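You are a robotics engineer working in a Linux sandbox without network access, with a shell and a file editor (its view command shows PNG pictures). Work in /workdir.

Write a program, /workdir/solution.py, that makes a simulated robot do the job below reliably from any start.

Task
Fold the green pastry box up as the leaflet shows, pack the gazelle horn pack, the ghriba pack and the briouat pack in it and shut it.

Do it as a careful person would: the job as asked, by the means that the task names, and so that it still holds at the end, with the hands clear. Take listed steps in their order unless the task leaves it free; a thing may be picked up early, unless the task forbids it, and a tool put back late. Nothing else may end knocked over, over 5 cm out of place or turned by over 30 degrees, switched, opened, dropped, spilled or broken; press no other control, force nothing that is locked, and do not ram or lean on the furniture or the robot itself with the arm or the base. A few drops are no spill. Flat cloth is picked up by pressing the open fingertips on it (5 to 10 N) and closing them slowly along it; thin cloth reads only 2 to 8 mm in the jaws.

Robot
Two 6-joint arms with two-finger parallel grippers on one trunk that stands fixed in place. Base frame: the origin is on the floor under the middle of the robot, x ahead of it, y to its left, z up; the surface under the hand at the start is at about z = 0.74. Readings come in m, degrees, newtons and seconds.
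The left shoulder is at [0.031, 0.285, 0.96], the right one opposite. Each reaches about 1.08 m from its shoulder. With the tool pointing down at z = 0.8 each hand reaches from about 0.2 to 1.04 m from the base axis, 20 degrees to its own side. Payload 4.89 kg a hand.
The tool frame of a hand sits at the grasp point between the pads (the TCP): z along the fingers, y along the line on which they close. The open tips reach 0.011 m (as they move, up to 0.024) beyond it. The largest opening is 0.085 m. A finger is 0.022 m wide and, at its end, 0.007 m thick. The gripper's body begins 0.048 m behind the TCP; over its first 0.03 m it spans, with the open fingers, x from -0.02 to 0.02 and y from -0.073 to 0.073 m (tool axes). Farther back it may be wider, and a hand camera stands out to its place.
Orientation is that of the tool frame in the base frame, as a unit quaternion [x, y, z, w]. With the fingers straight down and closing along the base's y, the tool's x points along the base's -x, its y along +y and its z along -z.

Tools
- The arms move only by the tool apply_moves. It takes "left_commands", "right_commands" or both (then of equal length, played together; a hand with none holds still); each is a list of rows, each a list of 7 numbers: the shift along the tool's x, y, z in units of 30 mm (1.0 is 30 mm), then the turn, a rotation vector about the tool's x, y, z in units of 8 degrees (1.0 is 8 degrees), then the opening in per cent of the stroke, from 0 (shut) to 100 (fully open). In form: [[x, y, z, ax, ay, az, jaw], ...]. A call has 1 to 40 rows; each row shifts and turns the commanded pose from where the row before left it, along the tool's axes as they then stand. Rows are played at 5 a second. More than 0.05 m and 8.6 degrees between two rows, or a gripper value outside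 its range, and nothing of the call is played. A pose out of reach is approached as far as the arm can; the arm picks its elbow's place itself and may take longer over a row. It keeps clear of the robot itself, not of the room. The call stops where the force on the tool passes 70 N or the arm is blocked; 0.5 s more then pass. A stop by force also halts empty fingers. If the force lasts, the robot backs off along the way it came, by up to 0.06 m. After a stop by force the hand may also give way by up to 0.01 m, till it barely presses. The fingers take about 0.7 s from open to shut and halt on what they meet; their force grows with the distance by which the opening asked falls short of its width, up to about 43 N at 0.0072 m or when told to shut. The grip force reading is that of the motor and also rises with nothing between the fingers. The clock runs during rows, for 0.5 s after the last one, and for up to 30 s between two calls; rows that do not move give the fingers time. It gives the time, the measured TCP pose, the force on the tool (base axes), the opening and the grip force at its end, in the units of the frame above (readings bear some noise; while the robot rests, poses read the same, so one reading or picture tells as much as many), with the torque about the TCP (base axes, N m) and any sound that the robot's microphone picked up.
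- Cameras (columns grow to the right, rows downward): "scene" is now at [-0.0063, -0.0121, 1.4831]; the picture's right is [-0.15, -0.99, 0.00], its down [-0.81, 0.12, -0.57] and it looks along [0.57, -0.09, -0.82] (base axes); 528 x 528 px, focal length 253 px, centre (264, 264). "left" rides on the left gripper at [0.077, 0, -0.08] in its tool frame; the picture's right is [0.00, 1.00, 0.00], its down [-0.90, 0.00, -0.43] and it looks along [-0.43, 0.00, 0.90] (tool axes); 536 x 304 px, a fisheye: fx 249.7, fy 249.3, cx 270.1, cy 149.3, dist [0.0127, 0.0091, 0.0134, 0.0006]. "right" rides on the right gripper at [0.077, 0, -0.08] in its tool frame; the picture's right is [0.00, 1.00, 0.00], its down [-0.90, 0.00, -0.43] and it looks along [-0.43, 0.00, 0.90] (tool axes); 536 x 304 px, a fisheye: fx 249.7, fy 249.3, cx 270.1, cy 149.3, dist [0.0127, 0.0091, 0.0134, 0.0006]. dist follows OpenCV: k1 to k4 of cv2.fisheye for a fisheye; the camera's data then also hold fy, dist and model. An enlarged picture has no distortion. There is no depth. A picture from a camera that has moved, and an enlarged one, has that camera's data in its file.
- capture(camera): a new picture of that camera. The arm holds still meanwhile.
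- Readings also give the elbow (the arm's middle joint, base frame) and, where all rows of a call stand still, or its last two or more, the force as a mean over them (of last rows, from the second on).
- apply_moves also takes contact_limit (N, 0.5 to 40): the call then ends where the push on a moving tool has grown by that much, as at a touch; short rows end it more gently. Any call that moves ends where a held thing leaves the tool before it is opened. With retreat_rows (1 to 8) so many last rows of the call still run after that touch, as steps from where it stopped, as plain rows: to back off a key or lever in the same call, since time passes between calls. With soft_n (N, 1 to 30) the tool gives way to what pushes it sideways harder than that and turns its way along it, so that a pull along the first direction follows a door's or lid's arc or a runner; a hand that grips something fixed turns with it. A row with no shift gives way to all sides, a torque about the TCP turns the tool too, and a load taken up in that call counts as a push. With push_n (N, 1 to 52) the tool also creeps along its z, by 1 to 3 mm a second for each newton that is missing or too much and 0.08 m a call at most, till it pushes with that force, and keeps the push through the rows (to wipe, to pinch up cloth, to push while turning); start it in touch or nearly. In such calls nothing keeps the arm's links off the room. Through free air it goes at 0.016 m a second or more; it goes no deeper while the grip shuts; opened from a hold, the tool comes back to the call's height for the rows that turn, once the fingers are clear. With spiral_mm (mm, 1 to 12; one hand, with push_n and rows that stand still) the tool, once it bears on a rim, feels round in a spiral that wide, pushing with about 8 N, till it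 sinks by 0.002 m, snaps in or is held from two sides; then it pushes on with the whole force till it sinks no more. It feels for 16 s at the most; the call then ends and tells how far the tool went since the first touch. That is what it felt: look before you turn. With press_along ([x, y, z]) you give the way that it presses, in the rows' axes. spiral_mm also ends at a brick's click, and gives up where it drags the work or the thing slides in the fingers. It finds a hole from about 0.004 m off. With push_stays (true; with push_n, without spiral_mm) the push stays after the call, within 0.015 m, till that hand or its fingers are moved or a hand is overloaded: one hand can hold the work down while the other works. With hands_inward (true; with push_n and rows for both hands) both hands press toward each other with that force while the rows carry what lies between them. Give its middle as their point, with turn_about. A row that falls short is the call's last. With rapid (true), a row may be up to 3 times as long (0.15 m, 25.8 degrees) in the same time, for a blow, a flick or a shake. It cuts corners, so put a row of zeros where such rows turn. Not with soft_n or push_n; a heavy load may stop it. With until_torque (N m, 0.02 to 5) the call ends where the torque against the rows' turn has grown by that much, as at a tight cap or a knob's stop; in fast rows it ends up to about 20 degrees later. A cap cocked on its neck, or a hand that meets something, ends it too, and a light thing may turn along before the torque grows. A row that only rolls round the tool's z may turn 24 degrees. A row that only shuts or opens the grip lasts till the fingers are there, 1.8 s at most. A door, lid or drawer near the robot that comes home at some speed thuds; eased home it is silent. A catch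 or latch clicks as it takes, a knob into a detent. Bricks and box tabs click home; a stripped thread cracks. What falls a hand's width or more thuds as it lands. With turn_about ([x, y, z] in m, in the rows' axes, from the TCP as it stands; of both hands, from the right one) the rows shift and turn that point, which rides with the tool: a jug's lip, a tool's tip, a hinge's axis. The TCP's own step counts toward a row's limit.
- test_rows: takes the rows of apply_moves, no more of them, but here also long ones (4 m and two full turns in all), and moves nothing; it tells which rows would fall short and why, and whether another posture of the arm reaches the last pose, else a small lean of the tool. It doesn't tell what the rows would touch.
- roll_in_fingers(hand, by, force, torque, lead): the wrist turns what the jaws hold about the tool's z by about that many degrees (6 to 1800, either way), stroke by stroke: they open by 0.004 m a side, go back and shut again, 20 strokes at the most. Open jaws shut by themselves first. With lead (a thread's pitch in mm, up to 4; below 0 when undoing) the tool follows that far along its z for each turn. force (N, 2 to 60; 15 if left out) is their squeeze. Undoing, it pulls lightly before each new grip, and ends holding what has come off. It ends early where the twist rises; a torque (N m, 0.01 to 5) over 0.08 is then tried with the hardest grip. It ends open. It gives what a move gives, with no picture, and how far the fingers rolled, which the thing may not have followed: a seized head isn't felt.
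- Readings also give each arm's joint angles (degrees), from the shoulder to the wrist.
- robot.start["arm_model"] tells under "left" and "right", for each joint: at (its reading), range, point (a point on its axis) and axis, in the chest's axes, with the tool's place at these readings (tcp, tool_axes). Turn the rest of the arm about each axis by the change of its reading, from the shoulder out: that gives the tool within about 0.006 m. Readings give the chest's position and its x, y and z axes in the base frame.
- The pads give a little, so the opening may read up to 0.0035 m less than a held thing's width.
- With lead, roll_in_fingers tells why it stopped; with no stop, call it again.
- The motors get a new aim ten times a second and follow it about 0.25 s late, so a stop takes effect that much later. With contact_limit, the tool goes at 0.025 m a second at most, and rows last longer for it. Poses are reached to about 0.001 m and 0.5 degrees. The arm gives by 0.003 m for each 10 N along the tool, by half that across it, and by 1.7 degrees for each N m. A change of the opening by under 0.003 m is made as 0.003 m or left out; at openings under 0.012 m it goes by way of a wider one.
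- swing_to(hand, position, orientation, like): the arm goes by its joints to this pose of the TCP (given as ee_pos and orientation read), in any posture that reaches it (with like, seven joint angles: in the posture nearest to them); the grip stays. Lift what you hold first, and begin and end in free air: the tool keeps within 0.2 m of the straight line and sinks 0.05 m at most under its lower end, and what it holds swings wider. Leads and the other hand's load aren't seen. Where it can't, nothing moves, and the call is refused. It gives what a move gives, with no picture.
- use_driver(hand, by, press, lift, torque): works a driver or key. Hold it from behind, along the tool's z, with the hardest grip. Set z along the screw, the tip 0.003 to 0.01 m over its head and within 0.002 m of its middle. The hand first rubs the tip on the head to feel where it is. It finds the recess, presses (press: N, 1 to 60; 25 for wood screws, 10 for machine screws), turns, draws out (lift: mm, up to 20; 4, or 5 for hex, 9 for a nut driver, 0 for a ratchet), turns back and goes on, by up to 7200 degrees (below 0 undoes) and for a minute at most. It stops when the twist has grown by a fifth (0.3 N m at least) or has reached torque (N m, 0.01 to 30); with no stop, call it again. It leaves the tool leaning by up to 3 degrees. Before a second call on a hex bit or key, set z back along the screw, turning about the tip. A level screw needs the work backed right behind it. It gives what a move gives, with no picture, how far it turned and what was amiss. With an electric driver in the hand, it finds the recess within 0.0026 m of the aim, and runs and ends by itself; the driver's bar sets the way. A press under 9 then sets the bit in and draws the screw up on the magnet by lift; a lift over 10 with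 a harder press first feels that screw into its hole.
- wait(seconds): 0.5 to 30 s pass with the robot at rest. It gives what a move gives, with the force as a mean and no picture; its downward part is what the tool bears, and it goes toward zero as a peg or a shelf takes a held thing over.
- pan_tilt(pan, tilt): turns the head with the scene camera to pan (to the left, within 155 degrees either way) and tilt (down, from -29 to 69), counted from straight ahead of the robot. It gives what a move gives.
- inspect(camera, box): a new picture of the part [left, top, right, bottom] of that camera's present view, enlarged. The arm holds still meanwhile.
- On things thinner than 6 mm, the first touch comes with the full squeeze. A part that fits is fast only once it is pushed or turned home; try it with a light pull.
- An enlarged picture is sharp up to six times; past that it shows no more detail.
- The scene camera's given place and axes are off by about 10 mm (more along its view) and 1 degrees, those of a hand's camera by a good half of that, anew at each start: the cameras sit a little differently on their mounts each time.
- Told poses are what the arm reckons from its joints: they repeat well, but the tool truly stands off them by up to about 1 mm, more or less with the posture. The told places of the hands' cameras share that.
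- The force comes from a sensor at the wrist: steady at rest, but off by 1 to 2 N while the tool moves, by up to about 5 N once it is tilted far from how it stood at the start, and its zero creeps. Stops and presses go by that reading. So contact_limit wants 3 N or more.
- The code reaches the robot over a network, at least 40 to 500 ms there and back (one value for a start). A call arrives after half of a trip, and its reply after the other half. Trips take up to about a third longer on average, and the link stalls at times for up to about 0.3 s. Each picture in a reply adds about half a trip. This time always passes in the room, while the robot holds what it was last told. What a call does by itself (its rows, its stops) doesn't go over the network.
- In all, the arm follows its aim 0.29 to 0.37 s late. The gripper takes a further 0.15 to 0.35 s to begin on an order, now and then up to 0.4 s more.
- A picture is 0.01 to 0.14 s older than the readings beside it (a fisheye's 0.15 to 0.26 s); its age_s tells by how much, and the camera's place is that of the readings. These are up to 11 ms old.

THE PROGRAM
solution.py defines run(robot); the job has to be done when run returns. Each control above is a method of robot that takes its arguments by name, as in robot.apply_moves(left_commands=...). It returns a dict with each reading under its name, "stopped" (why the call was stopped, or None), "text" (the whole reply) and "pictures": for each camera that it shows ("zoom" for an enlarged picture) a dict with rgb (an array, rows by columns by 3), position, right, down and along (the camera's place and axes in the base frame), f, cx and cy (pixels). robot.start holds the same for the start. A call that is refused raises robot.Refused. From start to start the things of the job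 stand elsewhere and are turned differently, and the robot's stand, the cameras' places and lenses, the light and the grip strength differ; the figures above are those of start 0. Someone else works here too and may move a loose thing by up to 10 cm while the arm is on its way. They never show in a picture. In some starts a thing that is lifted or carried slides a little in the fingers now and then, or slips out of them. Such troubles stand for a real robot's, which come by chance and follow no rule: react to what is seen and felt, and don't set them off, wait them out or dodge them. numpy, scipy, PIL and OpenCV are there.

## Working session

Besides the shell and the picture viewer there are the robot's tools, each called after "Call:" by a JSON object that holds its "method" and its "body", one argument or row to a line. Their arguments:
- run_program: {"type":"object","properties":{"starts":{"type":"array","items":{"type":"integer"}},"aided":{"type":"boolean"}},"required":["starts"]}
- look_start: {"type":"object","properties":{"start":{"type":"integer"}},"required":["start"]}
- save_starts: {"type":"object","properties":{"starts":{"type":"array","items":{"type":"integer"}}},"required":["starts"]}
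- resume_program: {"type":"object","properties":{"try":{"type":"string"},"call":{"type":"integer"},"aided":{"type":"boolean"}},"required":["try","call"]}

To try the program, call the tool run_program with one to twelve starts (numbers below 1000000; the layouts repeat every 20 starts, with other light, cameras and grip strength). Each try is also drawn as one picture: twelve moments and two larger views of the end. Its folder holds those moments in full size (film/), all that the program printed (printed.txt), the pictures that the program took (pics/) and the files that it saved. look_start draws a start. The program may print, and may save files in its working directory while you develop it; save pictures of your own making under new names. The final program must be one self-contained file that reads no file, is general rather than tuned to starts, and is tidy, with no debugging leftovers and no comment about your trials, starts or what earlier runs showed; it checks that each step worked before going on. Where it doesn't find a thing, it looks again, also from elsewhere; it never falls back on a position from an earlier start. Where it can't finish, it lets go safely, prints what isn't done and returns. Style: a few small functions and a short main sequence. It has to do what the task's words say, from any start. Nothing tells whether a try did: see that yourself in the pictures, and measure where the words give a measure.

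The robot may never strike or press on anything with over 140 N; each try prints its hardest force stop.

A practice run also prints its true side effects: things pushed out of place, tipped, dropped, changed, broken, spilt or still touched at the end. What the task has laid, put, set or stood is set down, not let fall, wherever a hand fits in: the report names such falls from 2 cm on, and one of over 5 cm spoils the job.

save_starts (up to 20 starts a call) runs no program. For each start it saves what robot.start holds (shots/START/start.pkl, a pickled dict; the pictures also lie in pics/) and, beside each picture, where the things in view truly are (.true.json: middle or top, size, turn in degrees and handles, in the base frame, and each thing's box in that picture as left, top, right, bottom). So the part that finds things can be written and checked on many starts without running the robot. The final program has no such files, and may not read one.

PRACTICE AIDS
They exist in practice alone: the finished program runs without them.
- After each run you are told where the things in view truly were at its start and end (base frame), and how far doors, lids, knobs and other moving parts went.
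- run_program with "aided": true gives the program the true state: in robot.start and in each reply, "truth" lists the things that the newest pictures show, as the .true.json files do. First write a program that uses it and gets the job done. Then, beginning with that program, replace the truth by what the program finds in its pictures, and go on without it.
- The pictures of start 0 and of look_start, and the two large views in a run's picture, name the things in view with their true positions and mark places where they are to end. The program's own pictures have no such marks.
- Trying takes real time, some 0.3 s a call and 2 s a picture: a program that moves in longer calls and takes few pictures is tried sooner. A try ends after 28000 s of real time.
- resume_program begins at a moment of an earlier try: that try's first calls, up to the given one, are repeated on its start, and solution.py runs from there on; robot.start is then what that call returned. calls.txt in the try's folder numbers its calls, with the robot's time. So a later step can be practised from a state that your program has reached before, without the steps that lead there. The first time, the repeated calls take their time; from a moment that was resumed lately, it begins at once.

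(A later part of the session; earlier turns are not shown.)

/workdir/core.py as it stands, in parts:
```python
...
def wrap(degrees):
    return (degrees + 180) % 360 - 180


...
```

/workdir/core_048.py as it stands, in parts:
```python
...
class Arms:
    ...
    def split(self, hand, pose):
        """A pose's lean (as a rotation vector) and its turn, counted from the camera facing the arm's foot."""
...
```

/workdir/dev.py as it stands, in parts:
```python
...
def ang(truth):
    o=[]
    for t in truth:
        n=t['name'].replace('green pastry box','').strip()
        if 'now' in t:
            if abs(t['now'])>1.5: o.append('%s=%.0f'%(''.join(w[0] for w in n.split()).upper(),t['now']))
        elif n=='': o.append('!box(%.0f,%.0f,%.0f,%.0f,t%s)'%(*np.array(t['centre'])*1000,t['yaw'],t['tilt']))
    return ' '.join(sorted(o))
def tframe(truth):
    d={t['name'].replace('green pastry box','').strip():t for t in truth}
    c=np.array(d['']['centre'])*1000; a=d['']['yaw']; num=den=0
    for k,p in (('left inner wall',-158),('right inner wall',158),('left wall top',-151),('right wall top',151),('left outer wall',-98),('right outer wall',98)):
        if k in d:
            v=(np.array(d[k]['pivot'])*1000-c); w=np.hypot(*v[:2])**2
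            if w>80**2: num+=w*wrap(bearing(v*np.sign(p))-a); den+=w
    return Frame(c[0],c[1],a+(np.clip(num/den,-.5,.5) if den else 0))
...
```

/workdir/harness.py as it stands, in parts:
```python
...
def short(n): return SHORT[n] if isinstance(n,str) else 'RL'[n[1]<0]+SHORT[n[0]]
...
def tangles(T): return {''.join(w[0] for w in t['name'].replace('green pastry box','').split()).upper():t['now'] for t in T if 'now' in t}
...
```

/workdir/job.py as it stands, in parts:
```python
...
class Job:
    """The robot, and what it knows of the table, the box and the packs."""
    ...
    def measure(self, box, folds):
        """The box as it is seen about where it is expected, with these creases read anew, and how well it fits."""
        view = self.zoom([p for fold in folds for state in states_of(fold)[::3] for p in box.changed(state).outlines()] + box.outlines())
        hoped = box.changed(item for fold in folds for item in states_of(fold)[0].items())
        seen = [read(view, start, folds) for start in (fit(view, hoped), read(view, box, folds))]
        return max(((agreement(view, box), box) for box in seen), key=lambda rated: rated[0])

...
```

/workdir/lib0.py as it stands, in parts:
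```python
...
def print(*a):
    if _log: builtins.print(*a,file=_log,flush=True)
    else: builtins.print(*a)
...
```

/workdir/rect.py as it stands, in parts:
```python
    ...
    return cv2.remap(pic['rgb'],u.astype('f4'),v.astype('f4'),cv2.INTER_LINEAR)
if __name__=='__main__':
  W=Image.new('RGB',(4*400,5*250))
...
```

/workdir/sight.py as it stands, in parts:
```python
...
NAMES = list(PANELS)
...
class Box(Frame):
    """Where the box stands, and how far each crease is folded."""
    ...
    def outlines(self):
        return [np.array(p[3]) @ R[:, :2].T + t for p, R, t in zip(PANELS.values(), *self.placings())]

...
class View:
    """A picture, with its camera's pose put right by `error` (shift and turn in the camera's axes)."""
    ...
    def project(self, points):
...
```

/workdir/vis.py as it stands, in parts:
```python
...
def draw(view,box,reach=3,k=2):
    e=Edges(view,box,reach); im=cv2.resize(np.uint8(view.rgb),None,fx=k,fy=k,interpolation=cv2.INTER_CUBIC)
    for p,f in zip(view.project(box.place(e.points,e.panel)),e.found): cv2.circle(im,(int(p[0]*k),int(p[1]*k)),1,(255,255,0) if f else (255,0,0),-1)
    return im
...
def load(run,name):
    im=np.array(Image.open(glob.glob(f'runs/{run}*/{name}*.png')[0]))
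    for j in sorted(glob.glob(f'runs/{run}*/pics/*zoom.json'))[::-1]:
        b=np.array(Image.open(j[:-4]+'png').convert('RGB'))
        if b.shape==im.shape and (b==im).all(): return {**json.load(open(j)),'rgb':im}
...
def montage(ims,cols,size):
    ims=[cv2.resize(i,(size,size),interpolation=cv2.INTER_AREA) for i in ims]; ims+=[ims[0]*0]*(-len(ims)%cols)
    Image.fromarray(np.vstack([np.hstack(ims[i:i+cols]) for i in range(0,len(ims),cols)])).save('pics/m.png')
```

```bash
cd /workdir && tail -32 runs/053_start15/trace.txt | cut -c1-170; tail -4 runs/053_start15/log.txt; grep -n "def shut" -A32 steps.py | head -60
```

```text
414 apply t938 r [ 748.2 -353.6  798. ] F[ 1.1  0.2 -2.1] g44.8 
415 apply t940 r [ 572.1 -253.9  798.7] F[ 1.7  0.1 -1.3] g44.8 
416 apply t941 r [ 572.4 -253.6  797.6] F[ 1.4 -0.2 -1.2] g44.8 
418 apply t945 r [605.1  -2.2 836.4] F[ 1.  -0.4 -1.5] g44.8 
419 apply t946 r [605.5  -2.3 801.4] F[ 0.9  0.7 -0.8] g44.8 
420 apply t948 r [605.6  -2.4 779.8] F[ 1.1 -0.2 -1.5] g44.8 
421 apply t950 r [605.6  -2.4 779.8] F[ 1.2 -0.2 -0.8] g50.0 
422 apply t951 r [581.7  -3.1 849.6] F[ 2.  -0.1 -0.7] g50.0 
423 apply t955 r [ 441.7 -479.8 1000.8] F[ 0.9 -0.1 -0.2] g50.0 
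424 apply t956 r [ 439.6 -480.8 1001.4] F[ 1.6 -0.2 -0.9] g50.0 
427 apply t961 r [685.1   1.1 969.4] F[0.4 0.1 1.1] g60.0 
428 apply t962 r [683.9   1.9 972. ] F[ 0.6 -0.2  0.2] g60.0 
430 apply t969 r [586.9  -2.1 886.6] F[0.7 0.2 1.8] g34.8 
431 apply t973 l [716.8 234.8 792.5] F[-0.4 -0.9 -0.7] g0.0 r [587.1  -2.1 886.7] F[0.1 0.3 2.2] g34.8 
432 apply t974 l [716.2 234.8 791.8] F[-0.7  0.1 -0.5] g0.0 r [587.1  -2.1 886.7] F[ 0.5 -0.3  2.2] g34.8 
433 apply t976 l [725.8   5.  791. ] F[-0.7  0.  -1.1] g0.0 r [587.1  -2.1 886.7] F[0.3 0.5 2.2] g34.8 
434 apply t978 l [685.3   3.2 791.3] F[-0.5 -0.4 -1.3] g0.0 r [587.   -2.1 886.7] F[ 0.5 -0.4  1.9] g34.8 
435 apply t981 l [685.8   3.3 791.2] F[ 0.1 -0.5 -1.4] g0.0 r [550.4  -3.9 833.6] F[ 2.1  0.6 -1.4] g32.4 stopped in row 12 (right hand): the held thing left the tool; th
436 apply t983 l [686.6   3.6 790.8] F[ 1.6  0.5 -2.6] g14.4 r [549.6  -3.6 833.7] F[-0.6  0.  -0.8] g32.4 
437 apply t984 l [698.4   3.8 848.3] F[-1.4 -0.3 -1.4] g14.0 r [550.5  -3.7 834.2] F[1.6 1.3 0.1] g32.8 
438 apply t986 l [698.5   3.9 848.4] F[-1.2 -0.2 -1.4] g14.0 r [550.3  -3.6 833.2] F[ 2.6  0.9 -2.2] g46.4 
439 apply t987 l [698.4   3.9 848.5] F[-1.6 -0.5 -1.2] g14.0 r [530.3  -4.2 885.1] F[ 2.3  0.9 -2.9] g46.7 
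440 apply t991 l [440.1 480.3 999.4] F[ 0.  -0.5 -0.5] g14.0 r [ 440.4 -480.  1000.8] F[ 1.1  0.2 -0.3] g46.4 
441 apply t992 l [ 440.4  480.  1000.4] F[-0.1 -0.2 -0.4] g14.0 r [ 440.4 -479.9  999.9] F[ 0.7  0.1 -0.3] g46.4 
443 apply t1001 r [554.4  -3.5 839.3] F[ 1.5  0.5 -1.7] g65.6 
444 apply t1002 r [552.4  -3.9 838.9] F[ 2.   0.4 -1.9] g65.6 
446 apply t1004 r [541.8  -4.3 813.3] F[1.6 0.6 1.8] g66.0 
447 apply t1007 r [542.3  -4.1 803.8] F[ 0.5 -1.   5.4] g66.8 
448 wait t1028 l [ 440.3  480.  1000.5] F[ 0.  -0.3 -0.6] g14.0 r [542.3  -4.  803.8] F[ 0.6 -0.8  5.5] g66.8 
449 apply t1030 r [542.5  -4.6 861.1] F[ 1.5 -0.1 -1.2] g65.6 
450 apply t1034 r [ 442.  -481.   998.6] F[ 0.7 -0.2 -0.1] g65.6 
451 apply t1035 r [ 440.6 -480.2 1000.4] F[ 1.1 -0.3 -0.5] g65.6 
  > shutting the lid: stopped in row 12 (right hand): the held thing left the tool; the commanded pose is now the measured one
 442 t992 r1372 a0.96 (608,-1,-87.2) err 1.7 0.3 -0.2 L=68 TF=17
 452 t1035 r1424 a0.97 (610,-0,-87.2) err 1.6 2.0 -0.2 L=90 TF=82
  > The box is folded, packed and shut.
303:def shut(a,d,f,W):
304-    s=-SIDE[W]; K=dict(at=(0,0,70),size=170)
305-    def by(tip,side,lean,gap): return f.pose(tip-side*gap/2*yz(90+lean),attitude(mirror(s,0),lean,-90),gap)
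306-    D=lambda t: by(on_flap(np.interp(t,[37,65],[0,4]),t,np.interp(t,[60,105],[34,28])),1,-28,60)
307-    a.travel(1020,**{W:D(37).moved(30*UP)})
308-    a.go(W,*[D(t) for t in np.linspace(37,70,5)],step=10); d.rep('D70',W,**K)
309-    a.go(W,*[D(t) for t in np.linspace(70,105,5)],step=10); d.rep('D105',W,**K)
310-    V=lambda t: two(f,s,on_lid(t),on_flap(t,106,28))
311-    a.go(W,D(105),*[by(on_flap(4,105,28),1,-30,g) for g in (52,44,38)],V(4),step=10); d.rep('V',W,**K)
312-    for t0,t1 in ((4,25),(25,45),(45,60),(60,71)):
313-        a.go(W,*[V(t) for t in np.linspace(t0,t1,6)[1:]],step=10); d.rep('V%d'%t1,W,**K)
314-    g=V(71).gap
315-    a.go(W,*[by(on_lid(71),-1,32,x) for x in (g+5,g+12,g+20,g+30)]); d.rep('open',W,**K)
316-    a.go(W,*[by(on_lid(t),-1,l,g+30) for t,l in zip(np.linspace(71,88,6),np.linspace(32,8,6))],step=5); d.rep('down',W,**K)
317-    a.press(W,-UP,8,10); dwell(a,20); d.rep('press',W,**K); log(a.clicks)
318-    a.withdraw(W,60*UP); a.park(W); d.rep('free',**K); dwell(a,20); d.rep('later',**K)
319-def fold_flap(a,d,f,H,W,peak):
320-    K=dict(at=(0,30,100),size=200); s=-SIDE[W]
321-    hold(a,H,f,(-15*s,-24),attitude(mirror(s,200),24,mirror(s,225)),22,0,height=900); f=d.rep('h',H,**K)
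322-    h=lid_point(40*s,167.6)
323-    def P(t,r=7,gap=0):
324-        R=attitude(mirror(s,0),t,-90); return f.pose(h-r*R[:,2],R,gap)
325-    a.travel(1000,**{W:P(0,60,45)}); a.go(W,P(0,7,45)); a.jaws(W,0)
326-    a.go(W,*[P(t) for t in np.linspace(0,peak,10)[1:]]); dwell(a,12); d.rep('flap',W,**K)
327-    a.go(W,*[P(t) for t in np.linspace(peak,40,5)[1:]]); a.jaws(W,30); a.go(W,P(40,70,30)); a.travel(1000,**{W:Pose((500,430*SIDE[W],1000),attitude(180),45)}); let_go(a,H); a.park(H,W); return d.rep('free',**K)
328-def spread(a,f,hand):
329-    R=attitude(-90,15,-90)
330-    a.go(hand,f.pose((0,4,40),R,0),f.pose((0,4,11),R,0),step=15); a.go(hand,*[f.pose((0,4,11),R,g) for g in (15,25,31,37)]); a.jaws(hand,25)
331:def shut(a,d,f,H,W):
332-    s=-SIDE[W]; K=dict(at=(0,0,70),size=170)
333-    def by(tip,side,lean,gap): return f.pose(tip-side*gap/2*yz(90+lean),attitude(mirror(s,0),lean,-90),gap)
334-    D=lambda t: by(on_flap(np.interp(t,[37,65],[0,4]),t,np.interp(t,[60,105],[34,28])),1,-28,60)
335-    a.travel(1020,**{W:D(37).moved(30*UP)})
336-    V=lambda t: two(f,s,on_lid(t),on_flap(t,np.interp(t,[35,60],[104,112]),28))
337-    a.go(W,*[D(t) for t in np.linspace(37,105,9)],*[by(on_flap(4,105,28),1,-30,g) for g in (52,44,38)],*[V(t) for t in np.linspace(4,40,8)],step=10); d.rep('V40',W,**K)
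338-    R=attitude(mirror(s,180),25,90)
339-    a.travel(800,**{H:f.pose((-230*s,110,30),R,0)}); a.go(H,f.pose((0,110,30),R,0)); a.go(H,f.pose((0,69,30),R,0),step=10); d.rep('stop',H,**K)
340-    for t0,t1 in ((40,60),(60,71)):
341-        a.go(W,*[V(t) for t in np.linspace(t0,t1,6)[1:]],step=10); d.rep('V%d'%t1,W,**K)
342-    g=V(71).gap
343-    a.go(W,*[by(on_lid(71),-1,32,x) for x in (g+5,g+12,g+20,g+30)]); d.rep('open',W,**K)
344-    a.go(W,*[by(on_lid(t),-1,l,g+30) for t,l in zip(np.linspace(71,88,6),np.linspace(32,8,6))],step=5); d.rep('down',W,**K)
345-    a.press(W,-UP,8,10); dwell(a,20); d.rep('press',W,**K); log(a.clicks)
346-    a.withdraw(W,60*UP); a.go(H,f.pose((0,110,60),R,0)); a.park(H,W); d.rep('free',**K); dwell(a,20); d.rep('later',**K)
```

```bash
cd /workdir && awk '$1>=320 && $1<=336' runs/053_start10/trace.txt | cut -c1-200; for s in 1 4 10 15; do echo S$s; grep -i "heard" runs/053_start$s/trace.txt | awk '{printf "%s ", $1; for(i=1;i<=NF;i++) if($i ~ /heard/) {for(j=i;j<=NF;j++) printf "%s ", $j}; print ""}' | cut -c1-100; done; awk '$1>=266 && $1<=283' runs/053_start4/trace.txt | cut -c1-200
```

```text
320 apply t718 r [572.9 -30.2 769.1] F[-7.  -1.4 24.3] g16.9 
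321 apply t721 l [576.7 254.8 766.8] F[-0.4  0.2  0.3] g0.0 r [572.9 -30.2 769.1] F[-7.  -0.9 24.2] g16.9 
322 apply t722 l [578.6 255.9 766.6] F[-0.6 -0.2 -0.3] g0.0 r [573.  -30.2 769.1] F[-6.8 -1.5 24.9] g16.9 
323 apply t731 l [579.   89.5 800.8] F[-0.7 -0.6  3.7] g36.4 r [573.2 -30.2 769.1] F[-5.9 -1.2 24.1] g16.9 
324 wait t744 l [579.2  89.6 800.6] F[ 0.1 -0.4  3.5] g36.4 r [573.4 -30.2 769.1] F[-5.4 -0.8 24. ] g16.4 
325 apply t747 l [578.4  91.8 772.3] F[ 0.1 -1.4  1.4] g36.9 r [573.3 -29.7 769.3] F[-5.  -0.9 23.8] g16.4 
326 apply t748 l [579.5  92.  774. ] F[-0.6  3.2  4.3] g21.6 r [574.3 -30.  769.8] F[-1.5 -2.3  2.4] g16.1 stopped in row 1 (right hand): the force on the tool passed its limit at 70 N (the readings a
327 apply t750 l [579.4  92.1 774.5] F[2.6 2.7 3.3] g9.1 r [574.3 -30.1 769.9] F[-1.3 -1.2  1.1] g16.1 
328 apply t752 l [579.5  92.  774.5] F[0.7 0.3 0. ] g12.0 r [574.2 -29.8 769.8] F[-1.5 -1.6  2.1] g16.1 
329 apply t753 l [579.5  91.9 774.7] F[0.7 0.3 0.2] g20.0 r [574.2 -29.8 769.8] F[-1.5 -1.4  2.1] g16.1 
330 apply t755 l [579.2  91.3 848.8] F[ 0.6  0.4 -0.5] g20.0 r [574.2 -29.8 769.8] F[-1.6 -1.5  1.8] g16.1  heard: click, click
331 apply t756 l [579.2  91.3 848.9] F[ 0.5  0.2 -0.6] g0.0 r [574.2 -29.8 769.8] F[-1.7 -1.4  2.2] g16.1 
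332 apply t757 l [579.3  91.  827.6] F[ 0.3  0.  -0.3] g0.0 r [574.2 -29.8 769.8] F[-2.1 -1.9  3. ] g16.1 
333 apply t760 l [579.7  89.9 819.5] F[-3.8 -0.2 18.3] g0.0 r [574.1 -29.7 769.8] F[-0.4 -0.9  1.1] g16.1 
334 wait t769 l [579.9  89.9 819.5] F[-2.8  0.  18. ] g0.0 r [574.1 -29.7 769.8] F[-0.2 -0.5  1.2] g16.1 
335 apply t770 l [579.4  90.4 851.5] F[ 0.4  0.4 -0.8] g0.0 r [574.1 -29.7 769.8] F[-1.  -0.8  1.7] g16.1 
336 apply t772 l [579.4  90.3 851.3] F[ 0.6  0.3 -0.5] g0.0 r [573.9 -45.2 825.4] F[-1.  -1.1 -1.2] g16.1 
S1
268 heard: click, click 
301 heard: click, click 
S4
244 heard: click, click 
279 heard: click, click 
S10
298 heard: click, click 
330 heard: click, click 
S15
246 heard: click, click 
281 heard: click, click 
266 apply t625 r [575.7 -30.6 768.3] F[-6.1 -0.9 25.9] g17.2 
267 apply t628 l [579.1 254.1 766.7] F[-1.5  0.7  0.3] g0.0 r [575.7 -30.6 768.3] F[-5.8 -1.3 25.9] g17.2 
268 apply t629 l [580.5 255.5 766.8] F[-1.7  0.9 -0.1] g0.0 r [575.8 -30.6 768.3] F[-5.6 -0.6 25.9] g17.2 
269 apply t638 l [580.   89.5 801.7] F[-1.1  0.1  4.9] g36.4 r [575.7 -30.6 768.4] F[-2.3 -0.1 22.7] g16.3 
270 wait t650 l [580.4  89.4 800.4] F[-0.9 -0.4  3.7] g36.4 r [575.9 -30.6 768.4] F[-2.3 -0.2 23.2] g16.3 
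271 apply t653 l [580.   91.3 772.1] F[ 0.1 -1.6  2.2] g36.0 r [575.9 -30.6 768.4] F[-2.4 -0.3 23.2] g16.3 
272 apply t655 l [580.3  92.4 773.3] F[-1.7 -6.1  2.2] g21.3 r [576.2 -30.4 768.4] F[-2.3  0.2 24. ] g16.3 
273 apply t660 l [580.5  97.4 773.6] F[-1.   7.2  5. ] g9.2 r [576.4 -30.7 768.5] F[-2.  -0.9 24. ] g16.3 
274 apply t662 l [580.2  97.5 773.9] F[-0.3 -0.4  0.3] g12.4 r [576.4 -30.7 768.5] F[-2.  -0.7 23.9] g16.3 
275 apply t664 l [580.4  97.5 773.4] F[-0.7 -0.6  0.2] g20.4 r [576.4 -30.7 768.5] F[-2.2 -0.7 23.9] g16.3 
276 apply t666 l [580.5  94.2 848.8] F[-1.   0.  -0.3] g20.4 r [576.4 -30.7 768.5] F[-2.1 -0.7 24. ] g16.3 
277 apply t667 l [580.2  94.2 849.2] F[-0.8  0.4 -0.3] g0.0 r [576.4 -30.7 768.5] F[-2.1 -0.3 24.1] g16.3 
278 apply t668 l [580.7  94.6 826.9] F[-1.  -0.1  0.5] g0.0 r [576.5 -30.7 768.5] F[-2.4 -0.7 24.3] g16.3 
279 apply t671 l [580.3  93.6 818.7] F[-3.9 -0.3 18.2] g0.0 r [576.4 -30.7 768.5] F[-1.2 -0.4 23.3] g16.0  heard: click, click
280 wait t680 l [580.5  93.6 818.7] F[-3.1 -0.4 18. ] g0.0 r [576.4 -30.6 768.5] F[-1.   0.  23.4] g16.0 
281 apply t681 l [580.3  94.3 850.9] F[-0.6 -0.1 -0.3] g0.0 r [576.5 -30.6 768.5] F[-1.3 -0.3 23.6] g16.0 
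282 apply t682 l [580.6  94.3 850.8] F[-1.  -0.2 -0.2] g0.0 r [575.  -42.  801.5] F[-0.1 -0.4  0.7] g16.0 stopped in row 3 (right hand): the held thing left the tool; the commanded pose is now the mea
283 apply t684 l [580.6  94.2 850.8] F[-1.  -0.2 -0.2] g0.0 r [576.2 -46.1 824.8] F[-0.2  0.   1. ] g16.0 
```

```bash
cd /workdir && cat dev.py | head -60; python3 - <<'E'
import pickle,glob
from dev import ang
for r,ns in (('053_start4',(286,386,414,452,472)),('053_start10',(304,339)),('053_start1',()),('053_start15',(442,452))):
    fs=sorted(glob.glob('runs/%s/meas_*.pkl'%r))
    for f in fs[-9:]:
        m=pickle.load(open(f,'rb')); print(f[5:],m[3],ang(m[4]))
E
```

```text
import builtins,os,pickle,json,traceback,numpy as np
from PIL import Image
from core import *
np.set_printoptions(suppress=True,precision=1,linewidth=200)
_log=open('log.txt','a') if 'runs' in os.getcwd() else None
def log(*a): builtins.print(*a,file=_log,flush=True)
def proj(pic,P):
    d=P/1000-np.array(pic['position']); x,y,z=d@pic['right'],d@pic['down'],d@pic['along']
    return pic['f']*x/z+pic['cx'],pic['f']*y/z+pic['cy']
def ang(truth):
    o=[]
    for t in truth:
        n=t['name'].replace('green pastry box','').strip()
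        if 'now' in t:
            if abs(t['now'])>1.5: o.append('%s=%.0f'%(''.join(w[0] for w in n.split()).upper(),t['now']))
        elif n=='': o.append('!box(%.0f,%.0f,%.0f,%.0f,t%s)'%(*np.array(t['centre'])*1000,t['yaw'],t['tilt']))
    return ' '.join(sorted(o))
def tframe(truth):
    d={t['name'].replace('green pastry box','').strip():t for t in truth}
    c=np.array(d['']['centre'])*1000; a=d['']['yaw']; num=den=0
    for k,p in (('left inner wall',-158),('right inner wall',158),('left wall top',-151),('right wall top',151),('left outer wall',-98),('right outer wall',98)):
        if k in d:
            v=(np.array(d[k]['pivot'])*1000-c); w=np.hypot(*v[:2])**2
            if w>80**2: num+=w*wrap(bearing(v*np.sign(p))-a); den+=w
    return Frame(c[0],c[1],a+(np.clip(num/den,-.5,.5) if den else 0))
class Dev:
    def __init__(s,arms,scene=None):
        s.a=arms;s.r=arms.robot;s.n=0;s.f=None
        s.pic=scene; Dev.last=s
    def look(s,name=None,at=(0,0,30),size=230):
        if s.pic is None:
            r=s.r.capture(camera='scene'); s.pic=r['pictures']['scene']; s.f=tframe(r['truth'])
        u,v=proj(s.pic,s.f.point(at)); w=size*s.pic['f']/900
        r=s.r.inspect(camera='scene',box=[int(max(0,u-w)),int(max(0,v-w)),int(u+w),int(v+w)])
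        s.truth=r.get('truth',[])
        if any(t['name']=='green pastry box' for t in s.truth): s.f=tframe(s.truth)
        if name:
            Image.fromarray(r['pictures']['zoom']['rgb']).save('%02d_%s.png'%(s.n,name)); s.n+=1
        return s.f
    def rep(s,name,hand=None,pic=True,tool=(0,0,0),**kw):
        if pic: s.look(name,**kw)
        log('%s t=%.0f'%(name,s.a.reply['t']),*([s.f.local(s.a.tip(hand,tool)),s.f.R.T@s.a.force(hand)] if hand else []),ang(s.truth) if pic else '')
        return s.f
    def cam(s,name,hand,box=None):
        r=s.r.inspect(camera=hand,box=box) if box else s.r.capture(camera=hand)
        p=r['pictures']['zoom' if box else hand]; Image.fromarray(p['rgb']).save('%02d_%s.png'%(s.n,name)); s.n+=1
        log(name,ang(r.get('truth',[]))); return r
def guarded(fn):
    def run(robot):
        try: fn(robot)
        except Exception: log([(k,v) for k,v in Dev.last.a.reply.items() if 'force' in k or 'ee_pos' in k],'\n'.join([l.strip()[-60:] for l in traceback.format_exc().split('\n') if l.startswith('  File') and 'core.py' not in l]+traceback.format_exc().split('\n')[-2:]))
    return run
053_start4/meas_316.pkl (('wing', -1),) !box(585,2,741,-90,t0)
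053_start4/meas_336.pkl ('flap',) !box(584,3,741,-90,t0)
053_start4/meas_358.pkl () !box(584,3,741,-90,t0)
053_start4/meas_386.pkl () !box(584,2,741,-90,t0)
053_start4/meas_414.pkl () !box(584,3,741,-90,t0)
053_start4/meas_452.pkl () !box(584,3,741,-90,t0)
053_start4/meas_472.pkl ('lid', 'flap') !box(586,3,741,-90,t0)
053_start4/meas_490.pkl ('lid', 'flap') !box(586,3,741,-90,t0)
053_start4/meas_509.pkl ('lid', 'flap') !box(588,3,741,-90,t0)
053_start10/meas_369.pkl (('wing', -1),) !box(582,-2,741,-90,t0)
053_start10/meas_389.pkl ('flap',) !box(581,-2,741,-90,t0)
053_start10/meas_417.pkl () !box(581,-3,741,-90,t0)
053_start10/meas_442.pkl () !box(581,-3,741,-90,t0)
053_start10/meas_470.pkl () !box(581,-2,741,-90,t0)
053_start10/meas_508.pkl () !box(581,-2,741,-90,t0)
053_start10/meas_528.pkl ('lid', 'flap') !box(582,-2,741,-90,t0)
053_start10/meas_546.pkl ('lid', 'flap') !box(582,-2,741,-90,t0)
053_start10/meas_564.pkl ('lid', 'flap') !box(584,-2,741,-90,t0)
053_start1/meas_310.pkl (('outer', -1),) !box(546,-1,741,-91,t0) RWT=91
053_start1/meas_325.pkl (('wing', 1),) !box(545,-1,741,-92,t0) LWT=93 RLW=93 RWT=91
053_start1/meas_340.pkl (('wing', -1),) !box(545,0,741,-92,t0) LLW=90 RLW=92 RWT=91
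053_start1/meas_360.pkl ('flap',) !box(545,0,741,-92,t0) LLW=90 LWT=93 RLW=92 RWT=91
053_start1/meas_386.pkl () !box(544,0,741,-92,t0) LLW=90 LWT=93 RLW=92 RWT=91
053_start1/meas_413.pkl () !box(544,0,741,-92,t0) LLW=90 LWT=93 RLW=92 RWT=91
053_start1/meas_451.pkl () !box(544,0,741,-92,t0) LLW=90 LWT=93 RLW=92 RWT=91
053_start1/meas_470.pkl ('lid', 'flap') !box(443,5,741,-93,t0) LIW=87 LLW=90 LOW=90 LWT=92 RLW=92 RWT=91
053_start1/meas_474.pkl ('lid', 'flap') !box(443,5,741,-93,t0) LIW=87 LLW=90 LOW=90 LWT=92 RLW=92 RWT=91
053_start15/meas_287.pkl (('outer', -1),) !box(600,2,741,-88,t0)
053_start15/meas_302.pkl (('wing', 1),) !box(603,1,741,-88,t0)
053_start15/meas_317.pkl (('wing', -1),) !box(606,2,741,-88,t0)
053_start15/meas_336.pkl ('flap',) !box(607,2,741,-88,t0)
053_start15/meas_362.pkl () !box(606,0,741,-88,t0)
053_start15/meas_388.pkl () !box(606,1,741,-88,t0)
053_start15/meas_425.pkl () !box(606,1,741,-88,t0)
053_start15/meas_442.pkl ('lid', 'flap') !box(608,1,741,-87,t0)
053_start15/meas_452.pkl ('lid', 'flap') !box(608,1,741,-87,t0)
```

```bash
cd /workdir && python3 - <<'E'
import pickle,glob
for f in ('runs/053_start4/meas_472.pkl','runs/053_start1/meas_386.pkl','runs/053_start4/meas_029.pkl'):
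    m=pickle.load(open(f,'rb'))
    print(f,[(t['name'].replace('green pastry box',''),t.get('now')) for t in m[4]])
print(m[4][0]); print(m[4][2])
E
ls runs | grep -v start18 | head -20; cat runs/053_start4/printed.txt | tail -30 | cut -c1-300
```

```text
runs/053_start4/meas_472.pkl [('', None), ('gazelle horn pack', None), (' inside', None), ('ghriba pack', None), ('briouat pack', None)]
runs/053_start1/meas_386.pkl [('', None), ('gazelle horn pack', None), (' inside', None), ('ghriba pack', None), ('briouat pack', None), (' right lid wing', 92.5), (' left lid wing', 89.7), (' right wall top', 91.2), (' left wall top', 92.6)]
runs/053_start4/meas_029.pkl [('', None), ('gazelle horn pack', None), (' inside', None), ('ghriba pack', None), ('briouat pack', None), (' right lid wing', 0.0)]
{'name': 'green pastry box', 'centre': [0.68, -0.02, 0.741], 'size': [0.196, 0.118, 0.003], 'yaw': -165.0, 'tilt': 0, 'foot_top_z': [0.74, 0.743]}
{'name': 'green pastry box inside', 'top': [0.681, -0.024, 0.743], 'size': [0.152, 0.091], 'yaw': -165.0}
002_start0
003_start0
048_start12
048_start9
053_start1
053_start10
053_start15
053_start4
packing the gazelle horn pack: stopped in row 3 (right hand): the held thing left the tool; the comm
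Stopped: shutting the lid. Not done: close
```

```bash
cd /workdir && for r in 049 050 051 052; do echo $r; ls runs/${r}_start18 | grep state | tr '\n' ' '; tail -3 runs/${r}_start18/log.txt | cut -c1-200; done; python3 - <<'E'
import glob,json
for i in range(20):
    f=glob.glob('shots/%d/pics/*scene*.true.json'%i)[0]; T=json.load(open(f))
    T=T if isinstance(T,list) else T.get('things',T)
    print(i,[''.join(w[0] for w in t['name'].replace('green pastry box','').split()).upper() for t in T if 'now' in t])
E
```

```text
049
state_060.pkl    STOP 70 stopped in row 3 (left hand): the force on the tool passed its limit at 70 N (the readings are from after the 
  > raising the front wall: stopped in row 3 (left hand): the force on the tool passed its limit at 70 N (the readings are from after the stop); the comma
  > Stopped: left hand out of reach, approached as far as the arm can: row 4 (row 4: joint 3 at its end (1 is at the shoulder); short by 0.012 m and 0.0 d fold walls, fold sides, fold lid edges, fill,
050
state_061.pkl raising the front wall @ 61
   STOP 83 stopped in row 3 (left hand): the held thing left the tool; the commanded pose is now the measured one
 87 t172 (601,-73,-86.9) err -0.3 1.3 -0.2 FW=86 RFE=0/-10
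051
state_068.pkl state_090.pkl File "/workdir/job.py", line 67, in look
job.Unfinished: the box cannot be made out

052
state_098.pkl state_170.pkl state_216.pkl state_236.pkl state_271.pkl state_306.pkl state_325.pkl state_350.pkl state_385.pkl state_412.pkl state_449.pkl File "/workdir/job.py", line 127, in step
job.Unfinished: shutting the lid

0 ['LIW', 'LWT', 'LOW', 'LBE', 'LFE', 'LLW', 'RIW', 'RWT', 'RFE', 'BW', 'ROW']
1 ['LIW', 'LWT', 'LFE', 'LOW', 'LBE', 'RLW', 'FW', 'RBE', 'LLW', 'BW', 'TF']
2 ['LFE', 'LIW', 'RLW', 'LWT', 'LOW', 'TF', 'RBE', 'L', 'FW', 'LBE', 'BW']
3 ['RFE', 'LLW', 'TF', 'RIW', 'RWT', 'FW', 'ROW', 'L', 'LBE', 'BW', 'RLW']
4 ['TF', 'RLW', 'RFE', 'FW', 'L', 'ROW', 'RWT', 'RIW', 'LFE', 'RBE', 'LLW']
5 ['LLW', 'TF', 'L', 'LBE', 'RFE', 'FW', 'BW', 'RLW', 'LOW', 'LWT', 'LIW']
6 ['RLW', 'RBE', 'FW', 'RIW', 'RFE', 'RWT', 'TF', 'L', 'ROW', 'LFE', 'BW']
7 ['LLW', 'LBE', 'L', 'TF', 'LWT', 'LIW', 'RFE', 'BW', 'LOW', 'RIW', 'RWT']
8 ['TF', 'L', 'LLW', 'RLW', 'LFE', 'BW', 'FW', 'LBE', 'RBE', 'LOW', 'LWT']
9 ['TF', 'L', 'LLW', 'RLW', 'BW', 'LBE', 'RBE', 'LOW', 'RIW', 'LWT']
10 ['LLW', 'TF', 'RFE', 'L', 'LBE', 'FW', 'ROW', 'RWT', 'BW', 'RIW', 'RLW']
11 ['LLW', 'L', 'LBE', 'BW', 'TF', 'LFE', 'LOW', 'LWT', 'RLW', 'FW', 'LIW']
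12 ['LIW', 'LWT', 'LFE', 'RIW', 'LOW', 'RWT', 'RFE', 'ROW', 'LBE', 'RBE']
13 ['LLW', 'L', 'LBE', 'TF', 'BW', 'LOW', 'LWT', 'LIW', 'RLW', 'RFE', 'RIW']
14 ['RIW', 'RWT', 'LBE', 'LLW', 'LIW', 'ROW', 'LWT', 'RFE', 'LOW', 'RBE', 'L']
15 ['RIW', 'LIW', 'RWT', 'LWT', 'LFE', 'RFE', 'LOW', 'ROW', 'LBE', 'RBE', 'FW']
16 ['RLW', 'TF', 'LFE', 'RBE', 'L', 'LOW', 'LWT', 'FW', 'LIW', 'BW', 'LBE']
17 ['LIW', 'LWT', 'LOW', 'LFE', 'LBE', 'FW', 'RIW', 'LLW', 'RFE', 'RWT', 'BW']
18 ['LIW', 'LWT', 'LOW', 'LFE', 'LBE', 'RIW', 'RWT', 'RBE', 'ROW', 'RLW', 'LLW']
19 ['LBE', 'LWT', 'LIW', 'LOW', 'LLW', 'BW', 'LFE', 'L', 'TF', 'FW', 'RIW']
```

```bash
cd /workdir && tail -22 runs/052_start18/log.txt | cut -c1-200; python3 - <<'E'
import pickle,glob
from dev import ang
for f in sorted(glob.glob('runs/052_start18/meas_*.pkl'))[-7:]:
    m=pickle.load(open(f,'rb')); print(f[5:],m[3],ang(m[4]))
E
cat runs/047*/log.txt | cut -c1-220
```

```text
   count 0.98 gaz[40.  1. 12.] y-1 t0
   packs ghr(661,358) bri(824,-279)
 411 t927 r1100 a0.88 (573,-2,-90.8) err -1.0 0.8 0.2 LLW=7/0
   count 1.96 gaz[40.  1. 12.] y-0 t0 ghr[-40.   1.  12.] y-0 t0
packing the briouat pack @ 412
   count 1.96 gaz[40.  1. 12.] y-0 t0 ghr[-40.   1.  12.] y-0 t0
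   packs bri(824,-279)
 448 t987 r1144 a0.87 (573,-2,-90.8) err -0.9 0.8 0.2 LLW=7/0
   count 2.98 gaz[58.  0. 12.] y-0 t0 ghr[-57.  -1.  12.] y1 t0 bri[-0.  2. 12.] y-0 t0
shutting the lid @ 449
 468 t1050 r1217 a0.89 (575,-2,-91.0) err 0.5 0.5 0.0 L=53 LLW=-23/-12
 487 t1110 r1294 a0.93 (575,-2,-91.2) err 0.6 0.7 -0.2 L=52
 505 t1168 r1377 a0.93 (575,-1,-91.4) err -0.4 1.0 -0.4 L=52
 523 t1227 r1463 a0.92 (575,-0,-91.6) err 0.2 0.6 -0.6 L=52
 542 t1287 r1548 a0.93 (576,1,-91.4) err -0.0 1.1 -0.4 L=52
File "/workdir/harness.py", line 74, in go
File "/workdir/job.py", line 627, in close
File "/workdir/job.py", line 130, in fold
File "/workdir/harness.py", line 50, in step2
File "/workdir/job.py", line 127, in step
job.Unfinished: shutting the lid

V40 t=881 [  0.5 -16.6 124.3] [-1.6 -1.2  3. ] !box(583,-2,741,-91,t0) BW=91 FW=90 L=38 LIW=91 LLW=87 LWT=88 RIW=91 RLW=91 ROW=90 RWT=88 TF=100
stop t=890 [-0.8 67.5 30.4] [1.3 5.1 0.9] !box(585,-2,741,-91,t0) BW=91 L=38 LBE=90 LIW=91 LLW=87 LWT=88 RBE=90 RIW=91 RLW=91 RWT=88 TF=97
V60 t=893 [  0.5 -36.6  93.4] [ 0.1 -3.2  1.8] !box(585,-2,741,-91,t0) BW=91 FW=90 L=58 LBE=90 LIW=91 LLW=88 RBE=90 RIW=91 RLW=91 RWT=88 TF=103
V71 t=895 [  0.8 -41.8  75.1] [ 0.3 -3.8  0.7] !box(585,-2,741,-91,t0) BW=91 FW=90 L=69 LBE=90 LIW=91 LLW=88 LWT=88 RBE=90 RLW=91 RWT=88 TF=103
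open t=898 [  0.5 -54.4  68.8] [ 0.1 -0.3 -0.8] !box(584,-2,741,-91,t0) BW=91 FW=90 L=70 LBE=90 LIW=91 LLW=88 LWT=88 RBE=90 RLW=91 RWT=88 TF=102
down t=900 [  0.3 -62.9  56. ] [-0.3  0.7  2.3] !box(583,-2,741,-91,t0) BW=91 FW=89 L=85 LBE=90 LLW=89 LWT=88 RBE=90 RIW=91 RLW=91 RWT=88 TF=94
press t=924 [  0.4 -63.7  46.4] [0.3 0.1 6.1] !box(584,-2,741,-91,t0) BW=91 FW=89 L=91 LBE=90 LLW=89 LWT=88 RBE=90 RIW=91 RLW=91 RWT=88 TF=88
0
free t=933 !box(584,-2,741,-91,t0) LBE=90 LIW=91 LLW=89 LOW=90 LWT=88 RBE=90 RIW=91 RLW=91 ROW=90 RWT=88
later t=954 !box(584,-2,741,-91,t0) LBE=90 LIW=91 LLW=89 LOW=90 LWT=88 RBE=90 RIW=91 RLW=91 ROW=90 RWT=88
```

```bash
cd /workdir && cat vis.py | head -50; cat > t_meas.py <<'E'
import sys,pickle,glob,time
from job import *
from dev import tframe
from harness import short,tangles
import vis
def redo(f,folds=None):
    pic,err,values,fo,T=pickle.load(open(f,'rb')); fo=folds or fo
    job=Job.__new__(Job); job.zoom=lambda *a,**k: View(pic,err)
    sure,b=Job.measure(job,Box(values),fo); t=tframe(T); d=(b.o-t.o)@t.R; A=tangles(T)
    s='%s a%.2f err %.1f %.1f %.1f'%(f[9:].replace('start','').replace('meas_','').replace('.pkl',''),sure,d[0],d[1],wrap(b.yaw-t.yaw))
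    return View(pic,err),b,s+''.join(' %s=%.0f'%(short(n),b[n])+('/%.0f'%A[short(n)] if short(n) in A else '') for n in NAMES if n in fo or n in('front','back','lid','flap'))
if __name__=='__main__':
    for a in sys.argv[1:]:
        for f in sorted(glob.glob('runs/'+a+'.pkl')): print(redo(f)[2])
E
python3 t_meas.py 053_start4/meas_3[135]* 053_start4/meas_4[59]* 053_start4/meas_472 053_start10/meas_3[68]9 053_start10/meas_5* 053_start1/meas_3[468]* 053_start15/meas_3[136]* 053_start15/meas_4[45]*
```

```text
import pickle,sys,time
from sight import *
from dev import tframe
from PIL import Image
np.set_printoptions(suppress=True,precision=2,linewidth=200)
def draw(view,box,reach=3,k=2):
    e=Edges(view,box,reach); im=cv2.resize(np.uint8(view.rgb),None,fx=k,fy=k,interpolation=cv2.INTER_CUBIC)
    for p,f in zip(view.project(box.place(e.points,e.panel)),e.found): cv2.circle(im,(int(p[0]*k),int(p[1]*k)),1,(255,255,0) if f else (255,0,0),-1)
    return im
def cal(run):
    out=pickle.load(open(f'runs/{run}/cal.pkl','rb')); f=tframe(out[0]['truth'])
    pics=[list(r['pictures'].items())[0] for r in out]
    views=[('scene',View(pics[1][1],np.zeros(6)))]+[(k,View(p,np.zeros(6))) for k,p in pics if k in HANDS and p['position'][2]>1]
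    box,err=calibrate(views,Box(dict(x=f.o[0]+10,y=f.o[1]-10,yaw=f.yaw+2)))
    return out,f,views,box,err
import json,glob,os
def load(run,name):
    im=np.array(Image.open(glob.glob(f'runs/{run}*/{name}*.png')[0]))
    for j in sorted(glob.glob(f'runs/{run}*/pics/*zoom.json'))[::-1]:
        b=np.array(Image.open(j[:-4]+'png').convert('RGB'))
        if b.shape==im.shape and (b==im).all(): return {**json.load(open(j)),'rgb':im}
def state(x,y,yaw,**k):
    v=dict(x=x,y=y,yaw=yaw); M=dict(FW='front',BW='back',L='lid',TF='flap',FE='front ear',BE='back ear',LW='wing',OW='outer',WT='rim',IW='inner')
    for a,b in k.items():
        if a in('FW','BW','L','TF'): v[M[a]]=b
        elif a in M: v[M[a],1]=v[M[a],-1]=b
        else: v[M[a[1:]],1 if a[0]=='R' else -1]=b
    return Box(v)
def show(b,n): return ' '.join('%s=%.1f'%(k if isinstance(k,str) else k[0]+'+-'[k[1]<0],b[k]) for k in ['x','y','yaw',*n])
def montage(ims,cols,size):
    ims=[cv2.resize(i,(size,size),interpolation=cv2.INTER_AREA) for i in ims]; ims+=[ims[0]*0]*(-len(ims)%cols)
    Image.fromarray(np.vstack([np.hstack(ims[i:i+cols]) for i in range(0,len(ims),cols)])).save('pics/m.png')
4/316 a0.96 err 0.4 -0.7 -0.2 FW=91 BW=89 L=0 TF=0 LLW=93
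4/336 a0.95 err 0.8 -0.2 0.0 FW=92 BW=87 L=0 TF=48
4/358 a0.95 err 0.8 -0.1 0.0 FW=92 BW=86 L=0 TF=52
4/452 a0.96 err 1.0 -0.2 0.0 FW=92 BW=86 L=0 TF=52
4/490 a0.95 err 0.9 -0.3 0.0 FW=92 BW=94 L=46 TF=42
4/472 a0.95 err 1.0 -1.1 0.1 FW=92 BW=93 L=48 TF=35
10/369 a0.96 err -0.1 -1.8 0.1 FW=92 BW=89 L=0 TF=0 LLW=90
10/389 a0.95 err -0.1 -1.5 0.3 FW=92 BW=88 L=0 TF=46
10/508 a0.94 err -0.3 -1.6 0.3 FW=92 BW=88 L=0 TF=46
10/528 a0.95 err -0.8 -1.5 0.3 FW=93 BW=92 L=48 TF=-3
10/546 a0.93 err -0.9 -1.5 0.2 FW=93 BW=93 L=47 TF=57
10/564 a0.93 err -0.9 -2.3 0.2 FW=93 BW=93 L=47 TF=51
1/340 a0.97 err -0.1 -0.9 -0.2 FW=90 BW=90 L=0 TF=0 LLW=90/90
1/360 a0.97 err -0.4 -2.8 -0.3 FW=91 BW=88 L=0 TF=175
1/386 a0.96 err -0.1 -2.0 -0.4 FW=91 BW=88 L=0 TF=176
15/317 a0.98 err 2.4 2.2 0.6 FW=90 BW=90 L=0 TF=0 LLW=92
15/336 a0.96 err 2.6 -0.2 0.6 FW=93 BW=91 L=0 TF=33
15/362 a0.95 err 2.3 0.4 0.7 FW=93 BW=91 L=0 TF=33
15/442 a0.96 err 1.7 0.3 -0.2 FW=92 BW=90 L=68 TF=17
15/452 a0.97 err 1.6 2.0 -0.2 FW=89 BW=92 L=90 TF=82
```

```bash
cd /workdir && cat > t_a.py <<'E'
from t_meas import *
ims=[]
for f in ('053_start4/meas_336','053_start10/meas_389','053_start1/meas_360','053_start15/meas_336','053_start4/meas_472','053_start10/meas_528'):
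    v,b,s=redo('runs/'+f+'.pkl'); im=vis.draw(v,b); p=v.project(np.vstack(b.outlines())); c=((p.max(0)+p.min(0))).astype(int); h=int(np.ptp(p,axis=0).max())+20
    ims.append(im[max(0,c[1]-h):c[1]+h,max(0,c[0]-h):c[0]+h])
vis.montage(ims,3,520)
E
python3 t_a.py
```

```text
(no output)
```

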